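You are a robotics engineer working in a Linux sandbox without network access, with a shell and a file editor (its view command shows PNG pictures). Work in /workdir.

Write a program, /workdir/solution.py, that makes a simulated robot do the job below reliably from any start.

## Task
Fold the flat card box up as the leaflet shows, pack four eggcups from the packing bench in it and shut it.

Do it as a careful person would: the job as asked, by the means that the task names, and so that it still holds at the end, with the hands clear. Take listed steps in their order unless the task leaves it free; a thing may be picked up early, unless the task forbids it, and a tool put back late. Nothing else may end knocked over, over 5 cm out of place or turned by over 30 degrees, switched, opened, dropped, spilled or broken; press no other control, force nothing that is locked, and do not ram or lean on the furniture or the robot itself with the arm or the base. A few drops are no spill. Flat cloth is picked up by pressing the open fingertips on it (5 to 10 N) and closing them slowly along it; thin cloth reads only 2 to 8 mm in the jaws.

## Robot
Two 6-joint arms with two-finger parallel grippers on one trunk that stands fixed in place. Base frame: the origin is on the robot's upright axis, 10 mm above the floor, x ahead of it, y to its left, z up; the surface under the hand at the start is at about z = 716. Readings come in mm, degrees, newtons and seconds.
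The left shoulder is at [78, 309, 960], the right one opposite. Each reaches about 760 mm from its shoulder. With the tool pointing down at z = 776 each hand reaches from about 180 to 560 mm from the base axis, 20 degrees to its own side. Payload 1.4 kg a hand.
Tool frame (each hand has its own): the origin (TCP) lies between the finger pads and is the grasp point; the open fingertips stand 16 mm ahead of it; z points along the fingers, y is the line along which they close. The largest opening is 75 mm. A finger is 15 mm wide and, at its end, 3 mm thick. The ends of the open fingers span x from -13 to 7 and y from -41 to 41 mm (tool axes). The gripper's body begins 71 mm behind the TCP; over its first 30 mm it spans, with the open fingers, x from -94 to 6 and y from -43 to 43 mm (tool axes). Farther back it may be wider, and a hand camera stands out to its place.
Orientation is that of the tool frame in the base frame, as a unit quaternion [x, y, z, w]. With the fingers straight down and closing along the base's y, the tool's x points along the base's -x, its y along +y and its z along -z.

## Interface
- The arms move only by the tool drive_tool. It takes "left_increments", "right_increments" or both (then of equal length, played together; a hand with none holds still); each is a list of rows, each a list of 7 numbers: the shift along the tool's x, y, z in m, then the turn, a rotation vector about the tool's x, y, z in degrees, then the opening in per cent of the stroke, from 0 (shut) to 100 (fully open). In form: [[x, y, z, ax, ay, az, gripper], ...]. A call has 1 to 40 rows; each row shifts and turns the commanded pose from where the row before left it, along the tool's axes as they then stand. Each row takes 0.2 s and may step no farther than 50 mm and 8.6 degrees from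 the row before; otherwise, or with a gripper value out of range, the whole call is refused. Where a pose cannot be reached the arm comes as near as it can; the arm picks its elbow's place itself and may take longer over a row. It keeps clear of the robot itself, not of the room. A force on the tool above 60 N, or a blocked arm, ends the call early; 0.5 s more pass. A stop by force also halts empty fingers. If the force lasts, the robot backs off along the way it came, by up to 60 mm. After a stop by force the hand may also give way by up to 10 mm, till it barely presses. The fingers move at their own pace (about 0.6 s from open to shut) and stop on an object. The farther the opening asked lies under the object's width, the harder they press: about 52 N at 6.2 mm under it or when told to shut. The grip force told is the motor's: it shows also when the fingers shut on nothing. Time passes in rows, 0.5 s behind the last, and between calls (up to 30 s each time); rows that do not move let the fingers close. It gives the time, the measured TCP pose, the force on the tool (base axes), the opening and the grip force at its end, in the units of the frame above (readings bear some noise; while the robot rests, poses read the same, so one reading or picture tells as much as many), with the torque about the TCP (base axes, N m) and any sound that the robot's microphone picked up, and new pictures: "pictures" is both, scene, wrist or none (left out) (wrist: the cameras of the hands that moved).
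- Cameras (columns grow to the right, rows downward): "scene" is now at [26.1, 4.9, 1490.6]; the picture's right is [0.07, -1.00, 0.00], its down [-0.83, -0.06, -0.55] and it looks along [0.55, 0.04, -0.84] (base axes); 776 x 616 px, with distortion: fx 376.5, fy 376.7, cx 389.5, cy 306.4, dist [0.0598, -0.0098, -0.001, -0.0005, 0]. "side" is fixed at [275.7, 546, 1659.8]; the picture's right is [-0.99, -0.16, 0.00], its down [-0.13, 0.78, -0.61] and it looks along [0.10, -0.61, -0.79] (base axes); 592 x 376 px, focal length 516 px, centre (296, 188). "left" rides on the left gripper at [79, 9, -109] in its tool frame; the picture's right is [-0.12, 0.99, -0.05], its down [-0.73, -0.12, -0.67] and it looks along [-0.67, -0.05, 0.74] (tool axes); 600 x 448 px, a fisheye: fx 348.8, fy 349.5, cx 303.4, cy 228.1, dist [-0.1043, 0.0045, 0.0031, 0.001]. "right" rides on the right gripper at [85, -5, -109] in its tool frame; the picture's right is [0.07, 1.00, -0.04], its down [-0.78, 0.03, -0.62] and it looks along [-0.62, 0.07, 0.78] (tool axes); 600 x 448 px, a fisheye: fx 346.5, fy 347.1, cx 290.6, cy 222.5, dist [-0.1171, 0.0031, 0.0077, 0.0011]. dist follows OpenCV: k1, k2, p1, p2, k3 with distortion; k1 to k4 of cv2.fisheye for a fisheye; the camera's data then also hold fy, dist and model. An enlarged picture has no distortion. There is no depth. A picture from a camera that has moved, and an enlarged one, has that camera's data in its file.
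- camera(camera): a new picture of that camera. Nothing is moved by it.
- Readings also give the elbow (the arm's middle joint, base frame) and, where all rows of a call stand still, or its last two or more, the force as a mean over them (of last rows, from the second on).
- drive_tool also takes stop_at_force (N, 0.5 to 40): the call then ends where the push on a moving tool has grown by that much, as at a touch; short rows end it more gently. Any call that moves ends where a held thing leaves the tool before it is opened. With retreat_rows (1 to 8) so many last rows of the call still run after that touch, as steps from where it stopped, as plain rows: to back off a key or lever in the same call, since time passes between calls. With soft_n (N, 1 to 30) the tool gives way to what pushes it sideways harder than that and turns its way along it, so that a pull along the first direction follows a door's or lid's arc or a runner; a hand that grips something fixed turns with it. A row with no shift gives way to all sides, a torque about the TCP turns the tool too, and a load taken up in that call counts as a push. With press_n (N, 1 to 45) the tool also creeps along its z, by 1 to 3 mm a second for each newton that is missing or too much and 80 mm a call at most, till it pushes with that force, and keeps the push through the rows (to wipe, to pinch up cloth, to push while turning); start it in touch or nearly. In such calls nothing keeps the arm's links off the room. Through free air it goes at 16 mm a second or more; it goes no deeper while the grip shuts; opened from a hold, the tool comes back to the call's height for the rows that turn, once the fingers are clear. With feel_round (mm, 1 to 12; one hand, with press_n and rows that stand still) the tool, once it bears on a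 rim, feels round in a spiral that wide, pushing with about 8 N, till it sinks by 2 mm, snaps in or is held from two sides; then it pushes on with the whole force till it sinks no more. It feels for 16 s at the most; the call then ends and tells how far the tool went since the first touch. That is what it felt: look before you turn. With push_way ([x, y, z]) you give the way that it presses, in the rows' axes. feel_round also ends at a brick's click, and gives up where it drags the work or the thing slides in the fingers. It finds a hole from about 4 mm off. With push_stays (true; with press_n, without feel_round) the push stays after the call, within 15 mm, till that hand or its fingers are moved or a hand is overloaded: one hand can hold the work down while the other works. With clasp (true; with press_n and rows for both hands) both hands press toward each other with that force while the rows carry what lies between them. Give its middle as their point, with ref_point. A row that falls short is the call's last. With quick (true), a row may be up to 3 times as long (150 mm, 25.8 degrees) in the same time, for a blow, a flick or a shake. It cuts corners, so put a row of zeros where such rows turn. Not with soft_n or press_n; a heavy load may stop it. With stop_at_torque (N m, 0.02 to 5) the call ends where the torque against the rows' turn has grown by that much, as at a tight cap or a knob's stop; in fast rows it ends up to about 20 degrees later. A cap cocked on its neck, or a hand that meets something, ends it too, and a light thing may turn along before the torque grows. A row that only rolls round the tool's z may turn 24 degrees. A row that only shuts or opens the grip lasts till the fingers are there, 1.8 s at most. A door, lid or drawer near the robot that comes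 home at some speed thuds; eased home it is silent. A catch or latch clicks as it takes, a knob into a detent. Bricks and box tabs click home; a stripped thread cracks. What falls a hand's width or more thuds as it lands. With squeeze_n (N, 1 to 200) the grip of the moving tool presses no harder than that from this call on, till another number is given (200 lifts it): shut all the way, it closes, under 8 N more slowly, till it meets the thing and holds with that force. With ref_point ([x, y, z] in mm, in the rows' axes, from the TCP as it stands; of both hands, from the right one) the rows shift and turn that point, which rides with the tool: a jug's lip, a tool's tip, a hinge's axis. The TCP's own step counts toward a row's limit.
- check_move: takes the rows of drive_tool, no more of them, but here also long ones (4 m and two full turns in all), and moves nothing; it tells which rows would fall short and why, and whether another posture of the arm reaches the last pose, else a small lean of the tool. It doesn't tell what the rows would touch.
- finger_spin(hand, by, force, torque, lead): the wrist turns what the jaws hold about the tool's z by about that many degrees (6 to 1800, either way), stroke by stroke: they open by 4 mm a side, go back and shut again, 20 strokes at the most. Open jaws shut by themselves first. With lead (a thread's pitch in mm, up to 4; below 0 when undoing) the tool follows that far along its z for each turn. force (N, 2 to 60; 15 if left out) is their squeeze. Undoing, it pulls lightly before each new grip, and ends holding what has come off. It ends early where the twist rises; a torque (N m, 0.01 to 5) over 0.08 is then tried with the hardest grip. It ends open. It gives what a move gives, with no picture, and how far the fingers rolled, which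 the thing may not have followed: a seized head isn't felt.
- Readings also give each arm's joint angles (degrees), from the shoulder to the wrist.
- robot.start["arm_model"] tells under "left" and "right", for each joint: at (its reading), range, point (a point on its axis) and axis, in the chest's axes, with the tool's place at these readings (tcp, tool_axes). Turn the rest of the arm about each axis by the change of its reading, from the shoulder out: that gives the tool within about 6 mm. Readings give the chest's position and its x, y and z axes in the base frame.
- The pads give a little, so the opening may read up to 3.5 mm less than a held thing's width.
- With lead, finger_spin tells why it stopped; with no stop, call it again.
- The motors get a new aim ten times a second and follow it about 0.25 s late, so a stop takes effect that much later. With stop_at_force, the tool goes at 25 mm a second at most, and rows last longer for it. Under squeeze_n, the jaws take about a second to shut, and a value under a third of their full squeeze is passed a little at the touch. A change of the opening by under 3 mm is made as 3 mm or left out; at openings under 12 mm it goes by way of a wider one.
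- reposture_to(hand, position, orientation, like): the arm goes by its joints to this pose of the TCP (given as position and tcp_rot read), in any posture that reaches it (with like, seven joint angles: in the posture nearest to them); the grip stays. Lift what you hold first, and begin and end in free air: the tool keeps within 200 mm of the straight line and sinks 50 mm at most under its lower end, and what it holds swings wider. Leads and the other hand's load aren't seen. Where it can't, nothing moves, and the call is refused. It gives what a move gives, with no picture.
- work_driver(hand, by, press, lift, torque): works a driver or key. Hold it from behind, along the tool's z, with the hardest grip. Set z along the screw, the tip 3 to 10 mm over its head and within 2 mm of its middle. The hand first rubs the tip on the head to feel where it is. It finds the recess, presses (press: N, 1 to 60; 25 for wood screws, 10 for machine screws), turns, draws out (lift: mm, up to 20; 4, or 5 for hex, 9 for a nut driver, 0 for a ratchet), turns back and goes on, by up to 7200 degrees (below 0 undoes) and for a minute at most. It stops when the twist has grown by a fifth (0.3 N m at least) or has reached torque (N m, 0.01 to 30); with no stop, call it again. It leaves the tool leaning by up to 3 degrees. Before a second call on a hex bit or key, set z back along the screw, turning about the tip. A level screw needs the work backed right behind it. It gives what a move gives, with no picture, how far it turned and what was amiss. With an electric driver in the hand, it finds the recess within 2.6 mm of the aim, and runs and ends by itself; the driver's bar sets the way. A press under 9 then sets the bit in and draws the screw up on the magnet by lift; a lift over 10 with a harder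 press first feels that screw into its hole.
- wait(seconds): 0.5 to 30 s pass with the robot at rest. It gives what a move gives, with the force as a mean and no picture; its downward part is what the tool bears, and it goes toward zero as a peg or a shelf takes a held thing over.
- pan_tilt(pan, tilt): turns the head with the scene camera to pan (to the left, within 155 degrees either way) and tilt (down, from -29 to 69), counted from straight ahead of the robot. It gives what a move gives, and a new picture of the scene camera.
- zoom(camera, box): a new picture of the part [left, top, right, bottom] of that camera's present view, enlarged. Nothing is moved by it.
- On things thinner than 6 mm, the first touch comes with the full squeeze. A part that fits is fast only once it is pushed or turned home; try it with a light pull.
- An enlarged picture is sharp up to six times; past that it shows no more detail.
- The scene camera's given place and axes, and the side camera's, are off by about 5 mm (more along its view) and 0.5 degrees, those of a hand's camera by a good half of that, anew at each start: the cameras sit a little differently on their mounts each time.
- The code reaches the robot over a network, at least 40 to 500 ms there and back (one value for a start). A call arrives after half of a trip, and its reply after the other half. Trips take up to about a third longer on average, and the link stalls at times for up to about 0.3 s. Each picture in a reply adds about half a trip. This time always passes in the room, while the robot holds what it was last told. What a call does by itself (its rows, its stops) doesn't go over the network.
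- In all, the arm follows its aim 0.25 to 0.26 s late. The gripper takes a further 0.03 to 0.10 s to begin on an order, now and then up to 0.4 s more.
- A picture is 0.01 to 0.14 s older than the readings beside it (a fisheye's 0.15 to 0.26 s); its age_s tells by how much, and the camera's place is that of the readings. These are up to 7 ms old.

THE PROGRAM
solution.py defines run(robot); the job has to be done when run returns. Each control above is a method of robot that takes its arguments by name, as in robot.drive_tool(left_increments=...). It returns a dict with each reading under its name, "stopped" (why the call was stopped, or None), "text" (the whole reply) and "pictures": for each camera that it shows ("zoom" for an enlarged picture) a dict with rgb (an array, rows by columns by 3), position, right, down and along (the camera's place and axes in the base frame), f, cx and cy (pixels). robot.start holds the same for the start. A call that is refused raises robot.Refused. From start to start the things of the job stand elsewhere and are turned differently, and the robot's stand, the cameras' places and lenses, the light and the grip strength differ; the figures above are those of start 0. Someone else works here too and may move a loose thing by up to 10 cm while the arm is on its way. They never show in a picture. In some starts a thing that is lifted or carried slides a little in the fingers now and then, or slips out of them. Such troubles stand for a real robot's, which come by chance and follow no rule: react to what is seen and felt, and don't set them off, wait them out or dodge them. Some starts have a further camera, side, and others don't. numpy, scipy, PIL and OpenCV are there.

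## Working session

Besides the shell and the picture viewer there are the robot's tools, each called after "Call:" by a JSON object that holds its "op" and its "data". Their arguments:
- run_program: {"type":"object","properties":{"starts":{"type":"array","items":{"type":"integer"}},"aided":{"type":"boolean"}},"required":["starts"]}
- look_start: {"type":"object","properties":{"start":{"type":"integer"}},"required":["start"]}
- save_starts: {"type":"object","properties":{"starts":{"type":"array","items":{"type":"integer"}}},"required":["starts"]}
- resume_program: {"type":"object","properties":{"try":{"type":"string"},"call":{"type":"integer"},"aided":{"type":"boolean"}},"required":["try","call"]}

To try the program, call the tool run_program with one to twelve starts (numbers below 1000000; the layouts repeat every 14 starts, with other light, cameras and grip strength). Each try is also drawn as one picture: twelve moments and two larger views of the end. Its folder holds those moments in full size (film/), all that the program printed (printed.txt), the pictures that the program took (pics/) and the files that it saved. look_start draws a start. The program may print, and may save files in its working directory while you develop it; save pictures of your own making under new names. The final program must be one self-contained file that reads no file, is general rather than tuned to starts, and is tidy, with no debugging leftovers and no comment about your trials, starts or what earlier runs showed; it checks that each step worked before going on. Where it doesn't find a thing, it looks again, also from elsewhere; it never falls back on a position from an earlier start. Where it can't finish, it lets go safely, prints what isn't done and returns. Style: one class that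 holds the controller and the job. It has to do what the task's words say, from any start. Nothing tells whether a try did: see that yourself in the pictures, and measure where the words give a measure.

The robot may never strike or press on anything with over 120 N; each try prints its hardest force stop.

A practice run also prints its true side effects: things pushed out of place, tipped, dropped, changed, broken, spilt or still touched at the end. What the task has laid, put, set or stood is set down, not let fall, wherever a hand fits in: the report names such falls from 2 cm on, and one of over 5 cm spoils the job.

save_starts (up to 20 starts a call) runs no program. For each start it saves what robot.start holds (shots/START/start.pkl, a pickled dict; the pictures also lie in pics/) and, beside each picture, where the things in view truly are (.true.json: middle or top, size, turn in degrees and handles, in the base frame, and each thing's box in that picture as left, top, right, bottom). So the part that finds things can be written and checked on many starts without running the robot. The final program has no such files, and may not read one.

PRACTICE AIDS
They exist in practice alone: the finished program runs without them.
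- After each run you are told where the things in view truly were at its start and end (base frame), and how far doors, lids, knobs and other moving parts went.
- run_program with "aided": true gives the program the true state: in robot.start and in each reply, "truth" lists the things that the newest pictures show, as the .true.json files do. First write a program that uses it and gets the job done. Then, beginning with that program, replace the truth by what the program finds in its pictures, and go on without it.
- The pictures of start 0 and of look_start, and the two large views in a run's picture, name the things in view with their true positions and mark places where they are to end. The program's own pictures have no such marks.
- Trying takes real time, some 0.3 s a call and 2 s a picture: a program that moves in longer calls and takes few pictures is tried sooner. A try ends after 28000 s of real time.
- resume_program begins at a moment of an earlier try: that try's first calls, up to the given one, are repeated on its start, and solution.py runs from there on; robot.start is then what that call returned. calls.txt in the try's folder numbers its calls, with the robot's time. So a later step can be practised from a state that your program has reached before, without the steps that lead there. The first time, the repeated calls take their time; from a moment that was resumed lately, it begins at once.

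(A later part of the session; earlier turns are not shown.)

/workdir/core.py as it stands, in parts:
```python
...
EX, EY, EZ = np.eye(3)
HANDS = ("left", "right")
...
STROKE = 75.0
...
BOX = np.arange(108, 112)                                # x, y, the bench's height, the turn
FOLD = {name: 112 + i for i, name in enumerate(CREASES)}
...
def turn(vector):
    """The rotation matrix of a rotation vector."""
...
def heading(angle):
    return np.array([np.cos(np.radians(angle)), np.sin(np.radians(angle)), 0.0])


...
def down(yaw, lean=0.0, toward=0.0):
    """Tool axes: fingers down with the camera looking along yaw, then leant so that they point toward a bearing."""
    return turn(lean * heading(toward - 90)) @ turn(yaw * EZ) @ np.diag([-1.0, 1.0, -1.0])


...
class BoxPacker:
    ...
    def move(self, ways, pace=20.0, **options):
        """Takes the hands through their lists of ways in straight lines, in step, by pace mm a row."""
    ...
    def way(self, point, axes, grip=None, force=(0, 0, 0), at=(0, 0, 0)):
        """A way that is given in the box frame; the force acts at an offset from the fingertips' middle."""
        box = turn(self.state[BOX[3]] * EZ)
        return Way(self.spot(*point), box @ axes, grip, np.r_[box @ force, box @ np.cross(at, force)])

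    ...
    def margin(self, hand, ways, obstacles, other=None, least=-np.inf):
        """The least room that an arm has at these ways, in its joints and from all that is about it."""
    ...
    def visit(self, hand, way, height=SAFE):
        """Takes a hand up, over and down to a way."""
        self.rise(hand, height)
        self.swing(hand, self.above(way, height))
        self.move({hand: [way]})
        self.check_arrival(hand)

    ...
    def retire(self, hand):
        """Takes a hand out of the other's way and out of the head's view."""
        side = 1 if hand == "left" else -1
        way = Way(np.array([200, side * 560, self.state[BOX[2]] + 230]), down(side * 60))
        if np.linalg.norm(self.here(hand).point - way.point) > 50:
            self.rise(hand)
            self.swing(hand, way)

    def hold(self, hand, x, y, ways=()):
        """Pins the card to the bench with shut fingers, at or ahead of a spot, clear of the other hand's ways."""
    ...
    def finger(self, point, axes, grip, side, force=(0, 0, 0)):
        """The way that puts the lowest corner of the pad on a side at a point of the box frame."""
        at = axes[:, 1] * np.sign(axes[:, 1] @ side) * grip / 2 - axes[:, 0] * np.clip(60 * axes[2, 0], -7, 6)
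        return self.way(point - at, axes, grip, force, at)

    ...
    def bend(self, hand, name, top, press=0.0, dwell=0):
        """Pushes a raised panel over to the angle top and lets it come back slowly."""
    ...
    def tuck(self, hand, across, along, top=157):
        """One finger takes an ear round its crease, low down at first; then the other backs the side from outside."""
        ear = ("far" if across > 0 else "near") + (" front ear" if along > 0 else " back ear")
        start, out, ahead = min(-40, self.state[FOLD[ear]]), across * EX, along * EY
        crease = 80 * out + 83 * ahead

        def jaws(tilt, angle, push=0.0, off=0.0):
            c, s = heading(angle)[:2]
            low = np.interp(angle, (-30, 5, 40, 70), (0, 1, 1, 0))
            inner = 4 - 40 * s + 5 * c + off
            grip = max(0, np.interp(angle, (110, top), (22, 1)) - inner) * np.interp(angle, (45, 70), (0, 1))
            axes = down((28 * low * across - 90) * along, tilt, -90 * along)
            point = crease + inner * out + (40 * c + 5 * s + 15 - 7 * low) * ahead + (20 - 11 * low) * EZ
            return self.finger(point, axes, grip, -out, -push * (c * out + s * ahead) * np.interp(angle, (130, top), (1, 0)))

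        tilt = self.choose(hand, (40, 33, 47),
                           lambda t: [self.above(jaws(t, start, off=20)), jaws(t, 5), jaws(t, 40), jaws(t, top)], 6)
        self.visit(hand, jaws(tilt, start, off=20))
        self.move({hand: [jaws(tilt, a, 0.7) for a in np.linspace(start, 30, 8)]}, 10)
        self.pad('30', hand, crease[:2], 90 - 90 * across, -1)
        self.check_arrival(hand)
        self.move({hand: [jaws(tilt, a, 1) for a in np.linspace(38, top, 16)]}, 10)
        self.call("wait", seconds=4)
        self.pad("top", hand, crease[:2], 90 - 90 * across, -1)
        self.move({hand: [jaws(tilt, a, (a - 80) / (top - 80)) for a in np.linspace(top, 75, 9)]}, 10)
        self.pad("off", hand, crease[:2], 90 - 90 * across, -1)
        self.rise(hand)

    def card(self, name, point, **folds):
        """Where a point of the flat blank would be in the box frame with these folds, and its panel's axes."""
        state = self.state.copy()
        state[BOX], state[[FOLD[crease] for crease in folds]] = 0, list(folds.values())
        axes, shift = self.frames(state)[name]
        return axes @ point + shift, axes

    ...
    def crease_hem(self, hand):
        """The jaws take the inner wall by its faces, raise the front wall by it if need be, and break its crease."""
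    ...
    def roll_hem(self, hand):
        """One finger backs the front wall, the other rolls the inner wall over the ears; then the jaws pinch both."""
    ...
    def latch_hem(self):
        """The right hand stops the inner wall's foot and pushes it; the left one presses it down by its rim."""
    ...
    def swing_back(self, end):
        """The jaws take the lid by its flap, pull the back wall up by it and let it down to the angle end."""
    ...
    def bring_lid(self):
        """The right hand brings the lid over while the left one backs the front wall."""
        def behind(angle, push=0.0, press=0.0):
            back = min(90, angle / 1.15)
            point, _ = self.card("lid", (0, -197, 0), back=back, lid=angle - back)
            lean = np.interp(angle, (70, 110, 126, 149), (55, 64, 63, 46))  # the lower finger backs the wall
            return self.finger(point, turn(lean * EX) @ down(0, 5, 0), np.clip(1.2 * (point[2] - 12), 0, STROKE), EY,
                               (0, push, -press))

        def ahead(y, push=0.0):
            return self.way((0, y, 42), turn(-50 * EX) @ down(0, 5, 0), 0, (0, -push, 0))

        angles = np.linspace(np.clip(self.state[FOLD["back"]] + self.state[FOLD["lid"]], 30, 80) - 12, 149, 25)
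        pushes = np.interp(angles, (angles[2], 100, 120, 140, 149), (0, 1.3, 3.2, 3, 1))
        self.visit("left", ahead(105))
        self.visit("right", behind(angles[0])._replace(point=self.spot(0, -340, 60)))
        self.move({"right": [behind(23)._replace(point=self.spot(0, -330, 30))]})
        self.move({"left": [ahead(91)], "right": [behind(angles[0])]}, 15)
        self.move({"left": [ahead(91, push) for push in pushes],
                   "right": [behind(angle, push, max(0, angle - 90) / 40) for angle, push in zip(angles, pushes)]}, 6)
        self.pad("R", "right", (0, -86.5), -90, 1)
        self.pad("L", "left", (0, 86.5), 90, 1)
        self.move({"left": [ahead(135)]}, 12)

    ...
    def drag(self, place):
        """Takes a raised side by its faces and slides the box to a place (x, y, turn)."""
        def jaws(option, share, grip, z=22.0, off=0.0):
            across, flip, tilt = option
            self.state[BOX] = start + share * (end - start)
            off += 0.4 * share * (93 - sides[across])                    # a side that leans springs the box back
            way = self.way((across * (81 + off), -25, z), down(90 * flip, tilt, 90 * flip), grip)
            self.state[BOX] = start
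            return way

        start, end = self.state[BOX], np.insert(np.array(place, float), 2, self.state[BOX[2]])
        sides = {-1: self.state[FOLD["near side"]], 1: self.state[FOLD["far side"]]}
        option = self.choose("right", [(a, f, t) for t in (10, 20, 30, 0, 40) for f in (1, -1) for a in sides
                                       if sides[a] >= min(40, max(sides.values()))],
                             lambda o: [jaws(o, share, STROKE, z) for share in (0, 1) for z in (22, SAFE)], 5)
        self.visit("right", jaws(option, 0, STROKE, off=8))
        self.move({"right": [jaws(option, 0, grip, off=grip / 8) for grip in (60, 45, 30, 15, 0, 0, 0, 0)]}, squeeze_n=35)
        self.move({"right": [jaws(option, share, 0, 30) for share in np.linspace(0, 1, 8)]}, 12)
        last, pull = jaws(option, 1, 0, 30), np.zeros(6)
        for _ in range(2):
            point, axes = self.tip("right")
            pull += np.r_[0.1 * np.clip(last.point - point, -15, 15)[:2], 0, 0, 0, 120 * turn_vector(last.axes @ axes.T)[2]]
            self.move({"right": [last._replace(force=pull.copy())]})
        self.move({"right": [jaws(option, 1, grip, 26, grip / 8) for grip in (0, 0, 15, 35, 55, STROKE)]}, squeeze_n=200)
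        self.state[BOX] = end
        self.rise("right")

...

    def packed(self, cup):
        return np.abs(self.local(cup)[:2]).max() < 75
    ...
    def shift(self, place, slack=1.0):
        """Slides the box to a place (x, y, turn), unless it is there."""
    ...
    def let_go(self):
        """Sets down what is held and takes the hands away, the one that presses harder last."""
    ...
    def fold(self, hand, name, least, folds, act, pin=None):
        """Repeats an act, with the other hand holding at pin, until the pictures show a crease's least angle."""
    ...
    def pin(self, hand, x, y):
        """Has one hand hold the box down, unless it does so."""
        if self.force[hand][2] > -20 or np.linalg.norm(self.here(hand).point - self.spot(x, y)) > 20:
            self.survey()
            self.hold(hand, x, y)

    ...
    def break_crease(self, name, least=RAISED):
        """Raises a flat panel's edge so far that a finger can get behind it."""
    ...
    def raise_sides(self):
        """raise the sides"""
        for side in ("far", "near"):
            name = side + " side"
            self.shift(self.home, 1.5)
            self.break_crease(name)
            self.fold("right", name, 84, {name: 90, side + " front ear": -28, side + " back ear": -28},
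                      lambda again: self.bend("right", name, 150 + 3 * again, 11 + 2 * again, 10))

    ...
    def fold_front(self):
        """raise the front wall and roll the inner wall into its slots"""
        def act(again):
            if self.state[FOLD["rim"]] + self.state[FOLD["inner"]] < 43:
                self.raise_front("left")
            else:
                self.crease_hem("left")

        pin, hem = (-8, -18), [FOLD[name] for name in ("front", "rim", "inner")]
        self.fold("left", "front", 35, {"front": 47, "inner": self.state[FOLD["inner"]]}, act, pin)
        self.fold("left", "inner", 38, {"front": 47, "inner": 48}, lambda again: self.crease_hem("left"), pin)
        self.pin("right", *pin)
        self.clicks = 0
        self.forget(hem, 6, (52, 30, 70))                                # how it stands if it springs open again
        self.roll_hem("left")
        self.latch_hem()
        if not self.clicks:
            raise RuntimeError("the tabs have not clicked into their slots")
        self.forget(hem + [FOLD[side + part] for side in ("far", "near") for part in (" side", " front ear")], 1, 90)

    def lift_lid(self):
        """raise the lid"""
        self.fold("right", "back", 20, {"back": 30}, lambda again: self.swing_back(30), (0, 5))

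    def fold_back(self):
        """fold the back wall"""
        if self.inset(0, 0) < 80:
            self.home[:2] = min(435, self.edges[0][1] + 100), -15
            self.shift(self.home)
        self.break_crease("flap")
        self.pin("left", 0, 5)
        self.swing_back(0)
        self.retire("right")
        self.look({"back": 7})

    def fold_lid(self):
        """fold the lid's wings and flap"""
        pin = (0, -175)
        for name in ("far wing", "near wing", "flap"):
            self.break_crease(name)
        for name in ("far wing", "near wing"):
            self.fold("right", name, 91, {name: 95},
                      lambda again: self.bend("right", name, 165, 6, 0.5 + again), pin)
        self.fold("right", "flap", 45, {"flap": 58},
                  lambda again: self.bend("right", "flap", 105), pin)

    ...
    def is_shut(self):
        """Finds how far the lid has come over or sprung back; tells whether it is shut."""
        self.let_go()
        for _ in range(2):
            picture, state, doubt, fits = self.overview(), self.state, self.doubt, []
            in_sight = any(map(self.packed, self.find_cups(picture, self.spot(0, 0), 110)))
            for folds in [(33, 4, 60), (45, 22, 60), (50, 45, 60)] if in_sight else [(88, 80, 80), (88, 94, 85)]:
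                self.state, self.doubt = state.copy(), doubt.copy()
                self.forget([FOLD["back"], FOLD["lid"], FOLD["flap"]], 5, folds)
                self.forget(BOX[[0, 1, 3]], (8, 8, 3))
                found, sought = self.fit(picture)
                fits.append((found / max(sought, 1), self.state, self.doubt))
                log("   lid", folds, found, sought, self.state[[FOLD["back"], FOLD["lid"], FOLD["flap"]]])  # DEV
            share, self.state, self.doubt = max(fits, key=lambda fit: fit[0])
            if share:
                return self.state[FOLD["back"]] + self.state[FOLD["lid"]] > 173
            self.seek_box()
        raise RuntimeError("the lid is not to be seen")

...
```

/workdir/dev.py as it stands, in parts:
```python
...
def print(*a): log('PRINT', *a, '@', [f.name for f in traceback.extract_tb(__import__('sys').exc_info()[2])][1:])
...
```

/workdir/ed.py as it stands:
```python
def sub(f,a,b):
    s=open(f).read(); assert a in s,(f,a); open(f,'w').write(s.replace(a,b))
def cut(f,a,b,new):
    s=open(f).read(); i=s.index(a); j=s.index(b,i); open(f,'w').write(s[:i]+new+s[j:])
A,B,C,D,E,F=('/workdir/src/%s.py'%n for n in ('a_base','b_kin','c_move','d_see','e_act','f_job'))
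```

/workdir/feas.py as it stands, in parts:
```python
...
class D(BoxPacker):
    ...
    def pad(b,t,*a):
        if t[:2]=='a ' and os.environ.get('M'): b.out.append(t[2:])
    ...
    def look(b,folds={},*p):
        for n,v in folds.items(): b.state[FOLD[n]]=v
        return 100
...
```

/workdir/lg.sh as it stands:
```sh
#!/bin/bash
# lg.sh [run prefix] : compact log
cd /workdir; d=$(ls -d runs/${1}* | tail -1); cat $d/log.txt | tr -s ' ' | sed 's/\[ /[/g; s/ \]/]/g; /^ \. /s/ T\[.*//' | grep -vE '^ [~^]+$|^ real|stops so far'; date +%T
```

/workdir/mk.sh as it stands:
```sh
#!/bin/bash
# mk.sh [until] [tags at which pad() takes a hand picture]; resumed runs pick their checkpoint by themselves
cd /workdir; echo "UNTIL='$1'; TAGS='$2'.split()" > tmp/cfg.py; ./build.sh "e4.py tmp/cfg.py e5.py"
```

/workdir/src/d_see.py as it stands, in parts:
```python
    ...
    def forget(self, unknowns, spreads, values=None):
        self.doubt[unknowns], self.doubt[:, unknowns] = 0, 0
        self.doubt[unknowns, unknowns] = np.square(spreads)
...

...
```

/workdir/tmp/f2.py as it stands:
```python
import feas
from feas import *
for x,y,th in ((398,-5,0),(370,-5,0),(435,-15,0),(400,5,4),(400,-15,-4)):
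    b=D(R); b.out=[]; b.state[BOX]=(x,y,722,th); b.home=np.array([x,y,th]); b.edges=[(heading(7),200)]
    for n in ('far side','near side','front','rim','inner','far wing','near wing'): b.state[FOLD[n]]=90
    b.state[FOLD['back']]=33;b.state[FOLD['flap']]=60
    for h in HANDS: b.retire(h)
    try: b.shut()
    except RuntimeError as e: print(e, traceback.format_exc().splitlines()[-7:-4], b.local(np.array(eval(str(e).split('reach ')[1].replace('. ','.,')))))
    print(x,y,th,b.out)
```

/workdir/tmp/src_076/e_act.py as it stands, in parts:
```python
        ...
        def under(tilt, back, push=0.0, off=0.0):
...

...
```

```bash
cd /workdir && ./lg.sh 082_start153 | sed -n '/checkpoint fold_front/,$p' | grep -vE "carry|torque|off u" | cut -c1-150
```

```text
== checkpoint fold_front call 418 t 1065.9 T[393 -5 732 2 t0] front=89.4 rim=88.1 inner=91.1 flap=27.2? FS=89.2 FFE=89.6 FBE=83.0 FW=21.7? NS=89.2 NFE
421 drag [435. -15. 0.]
431 LOOK s203/267 [432.9 -13.6 -0.] err [-4.1 -4.6 -1.] 
433 LOOK s197/263 [432.6 -13.5 0.] err [-4.4 -4.5 -1.] 
482 LOOK s173/187 [432.3 -12.8 -0.1] err [-4.3 -4.4 -0.5] 
 . 485 held u 221.7 v -1 z 56.8 Fu -0.3 Fv 0.1 Fz 0.6 g 2.2 58
 . 486 up u -3.1 v 0 z 233.6 Fu -0.5 Fv 0.3 Fz 2.0 g 1.9 58
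 . 488 rest u 228.8 v 0 z 16.9 Fu -0.4 Fv 2.4 Fz -3.5 g 1.9 58
492 LOOK s171/190 [432.8 -13.6 0.] err [-3.8 -4.6 -0.5] back=5(4) 
== checkpoint fold_back call 492 t 1232.0 T[437 -9 732 1 t0] front=89.4 rim=88.1 inner=91.1 back=4.5 lid=-2.7? flap=27.8? FS=89.2 FFE=89.6 FBE=83.2 FW
496 LOOK s205/263 [433.2 -13.8 0.2] err [-3.8 -4.8 -0.8] 
500 LOOK s93/157 [433.6 -13.1 -0.2] err [-3.7 -4.7 -0.6] 
504 LOOK s188/262 [434. -12.8 -0.3] err [-3. -4.8 -0.3] 
508 LOOK s88/127 [433.7 -12.7 -0.4] err [-3.5 -4.9 -0.3] back=0(7) 
 . 513 bent u -28.8 v -14 z 7.0 Fu -2.8 Fv -0.6 Fz -8.8 g 49.9 1
520 LOOK s88/129 r60/84 [434.1 -12.7 -0.5] err [-3.1 -4.8 -0.5] back=0(7) FW=96(96) 
524 LOOK s173/225 [434.5 -13.3 -0.5] err [-2.5 -6.3 -0.5] 
528 LOOK s89/146 [433.9 -11.8 -0.9] err [-3.4 -4.6 -0.6] back=0(8) 
532 LOOK s175/226 [434.6 -12.1 -1.] err [-3.4 -6.1 0.] 
536 LOOK s100/152 [434.5 -11. -1.3] err [-2.9 -4.6 -1.] back=-0(9) 
 . 541 bent u -32.1 v 16 z 6.9 Fu -1.4 Fv 0.5 Fz -9.2 g 49.7 1
548 LOOK s93/173 r0/195 [434.5 -11.5 -1.] err [-2.9 -5.1 -0.7] back=-0(9) NW=108(95) 
552 LOOK s0/250 [434.5 -11.5 -1.] err [-2.5 -6.5 -0.] NW=108(95) LOST
553 LOOK s176/251 [434.1 -10.5 -1.2] err [-2.9 -5.5 -0.2] back=10() NW=108(95) 
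557 LOOK s78/165 [435.4 -9.9 -1.6] err [-1.9 -4.3 -0.8] back=0(9) NW=108(95) 
561 LOOK s0/251 [435.4 -9.9 -1.6] err [-1.6 -5.9 -0.6] NW=108(95) LOST
562 LOOK s173/250 [433.9 -9.7 -1.4] err [-3.1 -5.7 -0.4] back=10() NW=108(95) 
566 LOOK s76/158 [435.3 -9.4 -2.] err [-2.3 -5.5 -0.5] back=-0(9) NW=108(95) 
 . 570 bent u -11.1 v 9 z 26.0 Fu -4.0 Fv -0.3 Fz 0.2 g 49.9 2
577 LOOK s73/159 r63/111 [434.9 -8.7 -2.] err [-2.7 -4.8 -0.5] back=0(9) flap=57(57) NW=108(95) 
== checkpoint fold_lid call 577 t 1463.0 T[438 -4 746 -1 t9] front=89.4? rim=88.0? inner=91.2 back=9.2 flap=57.2 FS=89.2 FFE=89.6? FBE=82.9 FW=95.7 NS
581 LOOK s0/254 [434.9 -8.7 -2.] err [-3.1 -5.7 -0.] NW=108(95) LOST
582 LOOK s174/260 [434.4 -7.9 -2.] err [-3.6 -4.9 0.] back=10() NW=108(95) 
586 LOOK s161/231 [434. -7. -2.2] err [-3.4 -5.2 -0.7] 
 . 589 held u 214.7 v 0 z 50.3 Fu 0.3 Fv 0.3 Fz -1.1 g 1.9 59
 . 590 up u 60.3 v -1 z 214.8 Fu -0.5 Fv -1.4 Fz 5.5 g 1.9 58
 . 592 rest u 185.5 v -1 z 122.2 Fu 2.0 Fv -0.2 Fz 1.7 g 1.9 58
594 LOOK s151/232 [434. -7.4 -2.2] err [-3.4 -5. -0.5] back=18(17) 
 . 597 held u 207.4 v -1 z 76.1 Fu 0.4 Fv 0.2 Fz -0.4 g 1.9 58
 . 598 up u 58.3 v -0 z 216.0 Fu -0.6 Fv -1.5 Fz 5.5 g 1.9 58
 . 600 rest u 185.7 v -1 z 122.0 Fu 2.1 Fv -0.2 Fz 1.7 g 1.9 58
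602 LOOK s154/230 [433.9 -7.6 -2.1] err [-3.5 -4.8 -0.6] back=19(18) 
 . 605 held u 206.2 v -1 z 81.0 Fu 0.1 Fv 0.9 Fz -2.2 g 1.9 58
 . 606 up u 55.5 v -1 z 217.8 Fu -0.2 Fv -0.5 Fz 4.4 g 1.9 58
 . 608 rest u 186.4 v -2 z 122.0 Fu 2.0 Fv -0.5 Fz 2.1 g 1.9 58
610 LOOK s150/229 [433.9 -8. -2.2] err [-3.5 -4.6 -0.5] back=20(19) 
== checkpoint lift_lid call 610 t 1579.9 T[437 -3 732 -2 t0] front=89.4 rim=88.0 inner=91.2 back=19.0 flap=57.2? FS=89.2 FFE=89.6 FBE=83.2 FW=95.7? NS
== checkpoint pack call 660 t 1693.1 T[438 -4 732 -1 t0] front=89.4? rim=88.0? inner=91.2? back=19.0? flap=57.2 FS=89.1? FFE=89.6? FBE=83.1? FW=95.7? 
 lid (33, 4, 60) 173 272 [21.1 -2.6 57.7]
 lid (45, 22, 60) 0 274 [45. 22. 60.]
 lid (50, 45, 60) 0 204 [50. 45. 60.]
 . 668 R u -1.5 v -3 z 33.4 Fu -1.0 Fv 0.5 Fz -2.5 g 74.9 0
 . 668 L u 2.9 v 3 z 41.4 Fu 0.1 Fv 0.7 Fz 0.7 g 0.0 44
 . 671 R u 1.5 v -7 z 41.7 Fu 0.1 Fv -0.2 Fz 0.0 g 61.9 0
 . 671 L u 8.3 v 7 z 104.6 Fu -0.1 Fv -0.6 Fz -3.0 g 63.1 0
 . 672 R u -1.6 v -7 z 43.4 Fu -2.5 Fv 0.3 Fz 1.0 g 62.2 1
 . 672 L u -17.4 v 8 z 74.3 Fu -3.0 Fv 0.3 Fz 0.7 g 37.4 1
 . 673 R u -1.6 v -7 z 43.4 Fu -2.5 Fv 0.3 Fz 1.0 g 62.2 1
 . 673 L u -16.8 v 9 z 49.2 Fu -3.0 Fv 0.1 Fz 0.7 g 37.2 1
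 . 674 R u -0.1 v -6 z 43.1 Fu 0.6 Fv 0.2 Fz 1.1 g 61.9 0
 . 674 L u 9.5 v 12 z 67.0 Fu 0.8 Fv 0.0 Fz -0.2 g 56.4 0
 . 675 R u 2.2 v -6 z 42.1 Fu 0.9 Fv 0.2 Fz 0.9 g 61.9 0
 . 675 L u 16.1 v 11 z 58.5 Fu 1.1 Fv -0.3 Fz -8.7 g 63.1 0
 lid (88, 80, 80) 126 234 [90.7 87. 80.]
 lid (88, 94, 85) 162 207 [89.3 92.9 85.]
== checkpoint shut call 680 t 1750.6 T[435 -1 732 0 t0] front=89.4? rim=87.9? inner=91.3? back=87.7? lid=94.6? flap=85.1? FS=89.1? FFE=89.6? FBE=89.5?
06:12:47
```

```bash
cd /workdir && cat > tmp/f3.py <<'EOF'
import feas
from feas import *
for x,y,th in ((398,-5,0),(370,-5,0),(440,-22,0),(440,0,4)):
    b=D(R); b.out=[]; b.state[BOX]=(x,y,735,th); b.home=np.array([x,y,th]); b.edges=[(heading(7),200)]
    for n in ('far side','near side','front','rim','inner','far wing','near wing'): b.state[FOLD[n]]=90
    b.state[FOLD['back']]=9;b.state[FOLD['flap']]=60
    for h in HANDS: b.retire(h)
    b.hold('left',0,5)
    for t in (10,20,30,40):
      o=[]
      for back,flap in ((70,60),(80,50),(88,42),(88,32),(90,25)):
        point, _ = b.card("flap", (0, 25 - 339, 0), back=back, lid=0,flap=flap)
        w=b.finger(point, turn((90 - flap - back) * EX) @ down(0, t, 0),0, -EY)
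        m=b.margin('right',[w],np.zeros((1,4))); o.append('%d/%d:%.0f%s'%(back,flap,m,'jebxta'[b.rooms.argmin()] if m>-30 else ''))
      print(x,y,t,*o)
EOF
./py tmp/f3.py
```

```text
398 -5 10 70/60:-59 80/50:-102 88/42:-132 88/32:-87 90/25:-70
398 -5 20 70/60:-2j 80/50:-39 88/42:-70 88/32:-25j 90/25:-6j
398 -5 30 70/60:14j 80/50:0a 88/42:-12a 88/32:7j 90/25:12j
398 -5 40 70/60:21a 80/50:3a 88/42:-12a 88/32:9a 90/25:16a
370 -5 10 70/60:-51 80/50:-95 88/42:-126 88/32:-76 90/25:-58
370 -5 20 70/60:-1j 80/50:-35 88/42:-67 88/32:-18j 90/25:-3j
370 -5 30 70/60:12a 80/50:-4a 88/42:-17a 88/32:4a 90/25:10j
370 -5 40 70/60:18a 80/50:0a 88/42:-14a 88/32:5a 90/25:12a
440 -22 10 70/60:-61 80/50:-102 88/42:-132 88/32:-94 90/25:-81
440 -22 20 70/60:-0j 80/50:-34 88/42:-65 88/32:-27j 90/25:-14j
440 -22 30 70/60:22j 80/50:10j 88/42:-1j 88/32:11j 90/25:15j
440 -22 40 70/60:32a 80/50:21a 88/42:10a 88/32:24a 90/25:27a
440 0 10 70/60:-67 80/50:-107 88/42:-137 88/32:-102 90/25:-91
440 0 20 70/60:-1j 80/50:-37 88/42:-68 88/32:-33 90/25:-22j
440 0 30 70/60:23j 80/50:10j 88/42:-1j 88/32:11j 90/25:14j
440 0 40 70/60:32t 80/50:21a 88/42:8a 88/32:25a 90/25:27a
```

```bash
cd /workdir && cat > tmp/ed1.py <<'EOF'
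from ed import *
sub(E,"start, out, ahead = min(-40, self.state[FOLD[ear]]),","start, out, ahead = np.clip(self.state[FOLD[ear]], -48, -40),")
cut(E,"        def behind(angle","        self.move({\"left\": [ahead(91, push)",'''        def under(point, lean=55, grip=0.0, force=(0, 0, 0)):
            return self.finger(np.array(point), turn(lean * EX) @ down(0, 5, 0), grip, EY, force)

        def behind(angle, push=0.0, press=0.0):
            back = min(90, angle / 1.15)
            point, _ = self.card("lid", (0, -197, 0), back=back, lid=angle - back)
            lean = np.interp(angle, (70, 110, 126, 149), (55, 64, 63, 46))  # the lower finger backs the wall
            return under(point, lean, min(1.2 * (point[2] - 12), STROKE), (0, push, -press))

        def ahead(y, push=0.0):
            return self.way((0, y, 42), turn(-50 * EX) @ down(0, 5, 0), 0, (0, -push, 0))

        angles = np.linspace(30, 149, 25)
        pushes = np.interp(angles, (30, 100, 120, 140, 149), (0, 1.3, 3.2, 3, 1))
        self.visit("left", ahead(105))
        self.visit("right", under((0, -350, 40)))
        self.move({"right": [under((0, -330, 9))]})
        self.move({"left": [ahead(91)],
                   "right": [under((0, y, z)) for y, z in ((-284, 9), (-262, 60), (-226, 122))] + [behind(30)]}, 10)
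        self.pad("R", "right", (0, -86.5), -90, 1)
''')
cut(F,"        pin, hem = (-8, -18)","    def lift_lid",'''        pin, hem = (-8, -18), [FOLD[name] for name in ("front", "rim", "inner")]
        if not self.clicks:
            self.look()
            self.shift(self.home, 1.8)
            self.fold("left", "front", 35, {"front": 47, "inner": self.state[FOLD["inner"]]}, act, pin)
            self.fold("left", "inner", 38, {"front": 47, "inner": 48}, lambda again: self.crease_hem("left"), pin)
            self.pin("right", *pin)
            self.forget(hem, 6, (52, 35, 70))                            # how it stands if it springs open again
            self.roll_hem("left")
            self.latch_hem()
        if not self.clicks:
            raise RuntimeError("the tabs have not clicked into their slots")
        self.forget(hem + [FOLD[side + part] for side in ("far", "near") for part in (" side", " front ear")], 1, 90)

''')
cut(F,"    def lift_lid","    def fold_back",'''    def lift_lid(self):
        """raise the lid off the bench"""
        self.let_go()
        self.look({"back": 9})
        self.fold("right", "back", 6, {"back": 17}, lambda again: self.swing_back(25), (0, 5))

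''')
cut(F,"        pin = (0, -175)","    def pack",'''        for name in ("far wing", "near wing", "flap"):
            self.break_crease(name)
        for name in ("far wing", "near wing"):
            self.fold("right", name, 91, {name: 95}, lambda again: self.bend("right", name, 165, 6, 0.5 + again))
        self.fold("right", "flap", 45, {"flap": 58}, lambda again: self.bend("right", "flap", 105))

''')
sub(F,'self.fold("right", name, 84, {name: 90,','self.fold("right", name, 86, {name: 90,')
sub(F,'''        for _ in range(2):
            picture, state, doubt, fits =''','''        lid = [FOLD["back"], FOLD["lid"], FOLD["flap"]]
        ajar, over = [self.state[lid], (33, 4, 60), (45, 22, 60), (50, 45, 60)], [(88, 80, 80), (88, 94, 85)]
        for _ in range(2):
            picture, state, doubt, fits =''')
sub(F,"for folds in [(33, 4, 60), (45, 22, 60), (50, 45, 60)] if in_sight else [(88, 80, 80), (88, 94, 85)]:","for folds in ajar if in_sight else over:")
sub(F,'self.forget([FOLD["back"], FOLD["lid"], FOLD["flap"]], 5, folds)','self.forget(lid, 5, folds)')
EOF
./py tmp/ed1.py; ./mk.sh; ./py feas.py 398,-5,0 370,-5,0 | sed 's/[a-z_]*:AIM[-0-9]* *//g'; ./py tmp/f2.py; grep -h "LOOK s.* r.*S=\(7\|8\|9\).*FE=" runs/082*/log.txt runs/076*/log.txt | grep -oE " [FN]S=[0-9]+\([0-9]*\) [FN]FE" | cut -c2-10 | tr '\n' ' '
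```

```text
398.0 -5.0 0.0 prise:-1t hold:1x
370.0 -5.0 0.0 prise:-4t prise:-4t hold:1x
398 -5 0 []
370 -5 0 []
435 -15 0 []
400 5 4 []
400 -15 -4 []
FS=82(83) FS=87(88) NS=90(88) FS=87(87) NS=87(86) FS=87(87) NS=95(94) FS=82(83) FS=87(88) NS=97(95) FS=92(93) NS=95(94) NS=90(88) FS=87(87) NS=91(90) FS=84(84) FS=94(95) NS=95(94) FS=91(92) NS=87(86) FS=87(88) NS=94(93) NS=88(87) FS=87(87) NS=95(94) NS=88(88) FS=86(87) NS=91(89) FS=83(84) FS=95(96) NS=95(94) FS=87(88) NS=95(93) NS=88(87) 
```

```bash
cd /workdir && cat mk.sh build.sh sum.sh && ./mk.sh && ./py feas.py 398,-5,0 | sed 's/[a-z_]*:AIM[-0-9]* *//g' && wc src/*.py solution.py && cat e4.py e5.py
```

```text
#!/bin/bash
# mk.sh [until] [tags at which pad() takes a hand picture]; resumed runs pick their checkpoint by themselves
cd /workdir; echo "UNTIL='$1'; TAGS='$2'.split()" > tmp/cfg.py; ./build.sh "e4.py tmp/cfg.py e5.py"
#!/bin/bash
cd /workdir; cat src/[a-y]_*.py dev.py $1 > solution.py; cat src/[a-y]_*.py > core.py; python3 -c "import ast;ast.parse(open('solution.py').read())"
#!/bin/bash
# sum.sh NNN : checkpoints reached and troubles of each start of a run
cd /workdir; for d in runs/$1_*; do echo "## $d: $(grep -o 'checkpoint [a-z_]* call [0-9]*' $d/log.txt | awk '{printf "%s %s, ", substr($2,1,9), $4}')"; grep -E 'PRINT|GAVE|Error|heard' $d/log.txt | sed 's/; the commanded pose is now the measured one//; s/a move was cut short: //; s/PRINT While//' | cut -c1-170 | uniq -c | tr -s ' ' | head -${2:-4}; done
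398.0 -5.0 0.0 prise:-1t hold:1x
   208   1464  10324 src/a_base.py
   141   1026   7670 src/b_kin.py
   107    780   7058 src/c_move.py
   287   2199  18138 src/d_see.py
   517   4153  31469 src/e_act.py
   330   1673  15900 src/f_job.py
  1723  12301  99990 solution.py
  3313  23596 190549 total
def W(b,x,y,z,yaw,lean=0,toward=0,g=None,F=(0,0,0),at=(0,0,0)):
    th=b.state[BOX[3]]
    return Way(b.spot(x,y,z),down(yaw+th,lean,toward+th),g,np.r_[turn(th*EZ)@np.array(F,float),turn(th*EZ)@np.cross(at,F)])
def snap(b,cam='scene',at=(0,0,30),half=230):
    if not hasattr(b,'sc'): b.sc={k:v for k,v in b.shoot('scene').items() if k!='rgb'}
    u=b.pixels(b.sc,b.spot(*at)); h=half*b.sc['f']/np.linalg.norm(b.spot(*at)-b.sc['position'])
    return b.shoot('scene',[u[0]-h,u[1]-h*.79,u[0]+h,u[1]+h*.79])
def side(b,at=(0,0,30),half=130):
    P=b.robot.start['pictures']['side'] if 'side' in b.robot.start.get('pictures',{}) else pickle.load(open('/workdir/shots/4/start.pkl','rb'))['pictures']['side']
    v=np.array([P['right'],P['down'],P['along']])@(b.spot(*at)-P['position']); u=project(P,v); h=half*P['f']/v[2]; box=[int(x) for x in (u[0]-h,u[1]-h*.63,u[0]+h,u[1]+h*.63)]
    r=b.call('camera',camera='side')['pictures']['side'] if box is None else b.call('zoom',camera='side',box=box)['pictures']['zoom']
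    cv2.imwrite('p%03d_side.jpg'%b.ncall,r['rgb'][...,::-1])
def truebox(b):
    T=b.T; M={'near side':(-81.5,0),'far side':(81.5,0),'front':(0,86.5),'back':(0,-86.5)}
    ks=[k for k in M if k in b.fresh]
    A=np.array([M[k] for k in ks]+[(0,0)]);B=np.array([T[k]['pivot'][:2] for k in ks]+[T['']['centre'][:2]])
    a=A-A.mean(0);c=B-B.mean(0); th=np.degrees(np.arctan2(np.sum(a[:,0]*c[:,1]-a[:,1]*c[:,0]),np.sum(a*c))) if len(ks)>1 else T['']['yaw']%360-180
    return np.r_[B.mean(0)-turn(th*EZ)[:2,:2]@A.mean(0),th]
def sync(b): b.state[BOX[[0,1,3]]]=truebox(b)+(3,2,0)
def look(b):
    for n in CREASES:
        if n in b.T: b.state[FOLD[n]]=b.T[n]['now']
    b.forget(BOX[[0,1,3]],(6,6,2)); BoxPacker.fit(b,b.overview())
def folds(b):
    for n in CREASES:
        if n in b.T: b.state[FOLD[n]]=b.T[n]['now']
STEPS=('get_ready','fetch_blank','gauge_arms','break_creases','raise_sides','tuck_ears','fold_front','fold_back','fold_lid','lift_lid','pack','shut')
def checkpoint(robot):
    import glob
    def far(f):
        r=pickle.load(open(f,'rb'))['reply']
        return abs(r['t']-robot.start['t'])/5+sum(np.abs(np.subtract(r[h+'_position'],robot.start[h+'_position'])).sum() for h in HANDS)
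    F=[f for f in sorted(glob.glob('/workdir/runs/*/ck_*.pkl'))[::-1] if f.split('/ck_')[1][:-4] in STEPS]; f=min(F,key=far)
    assert far(f)<40,(f,far(f),F[:3],len(F),{k:v for k,v in robot.start.items() if k=='t' or 'position' in k})
    return f
def main(robot):
    t=time.time(); FROM=checkpoint(robot) if robot.start['t']>5 else None
    b=Dev.load(robot,FROM) if FROM else Dev(robot); S=STEPS[STEPS.index(FROM.split('/ck_')[1][:-4])+1:] if FROM else STEPS
    if FROM: log('from',FROM[14:])
    b.tags=TAGS; b.watch=('front','rim','inner') if TAGS else ()
    for s in S:
        if not b.attempt(getattr(b,s)): log('GAVE UP',s); return
        b.save(s)
        if s=='get_ready': log('   edges',[(round(bearing(n)),round(d)) for n,d in b.edges],'home',b.home)
        if s==UNTIL: break
```

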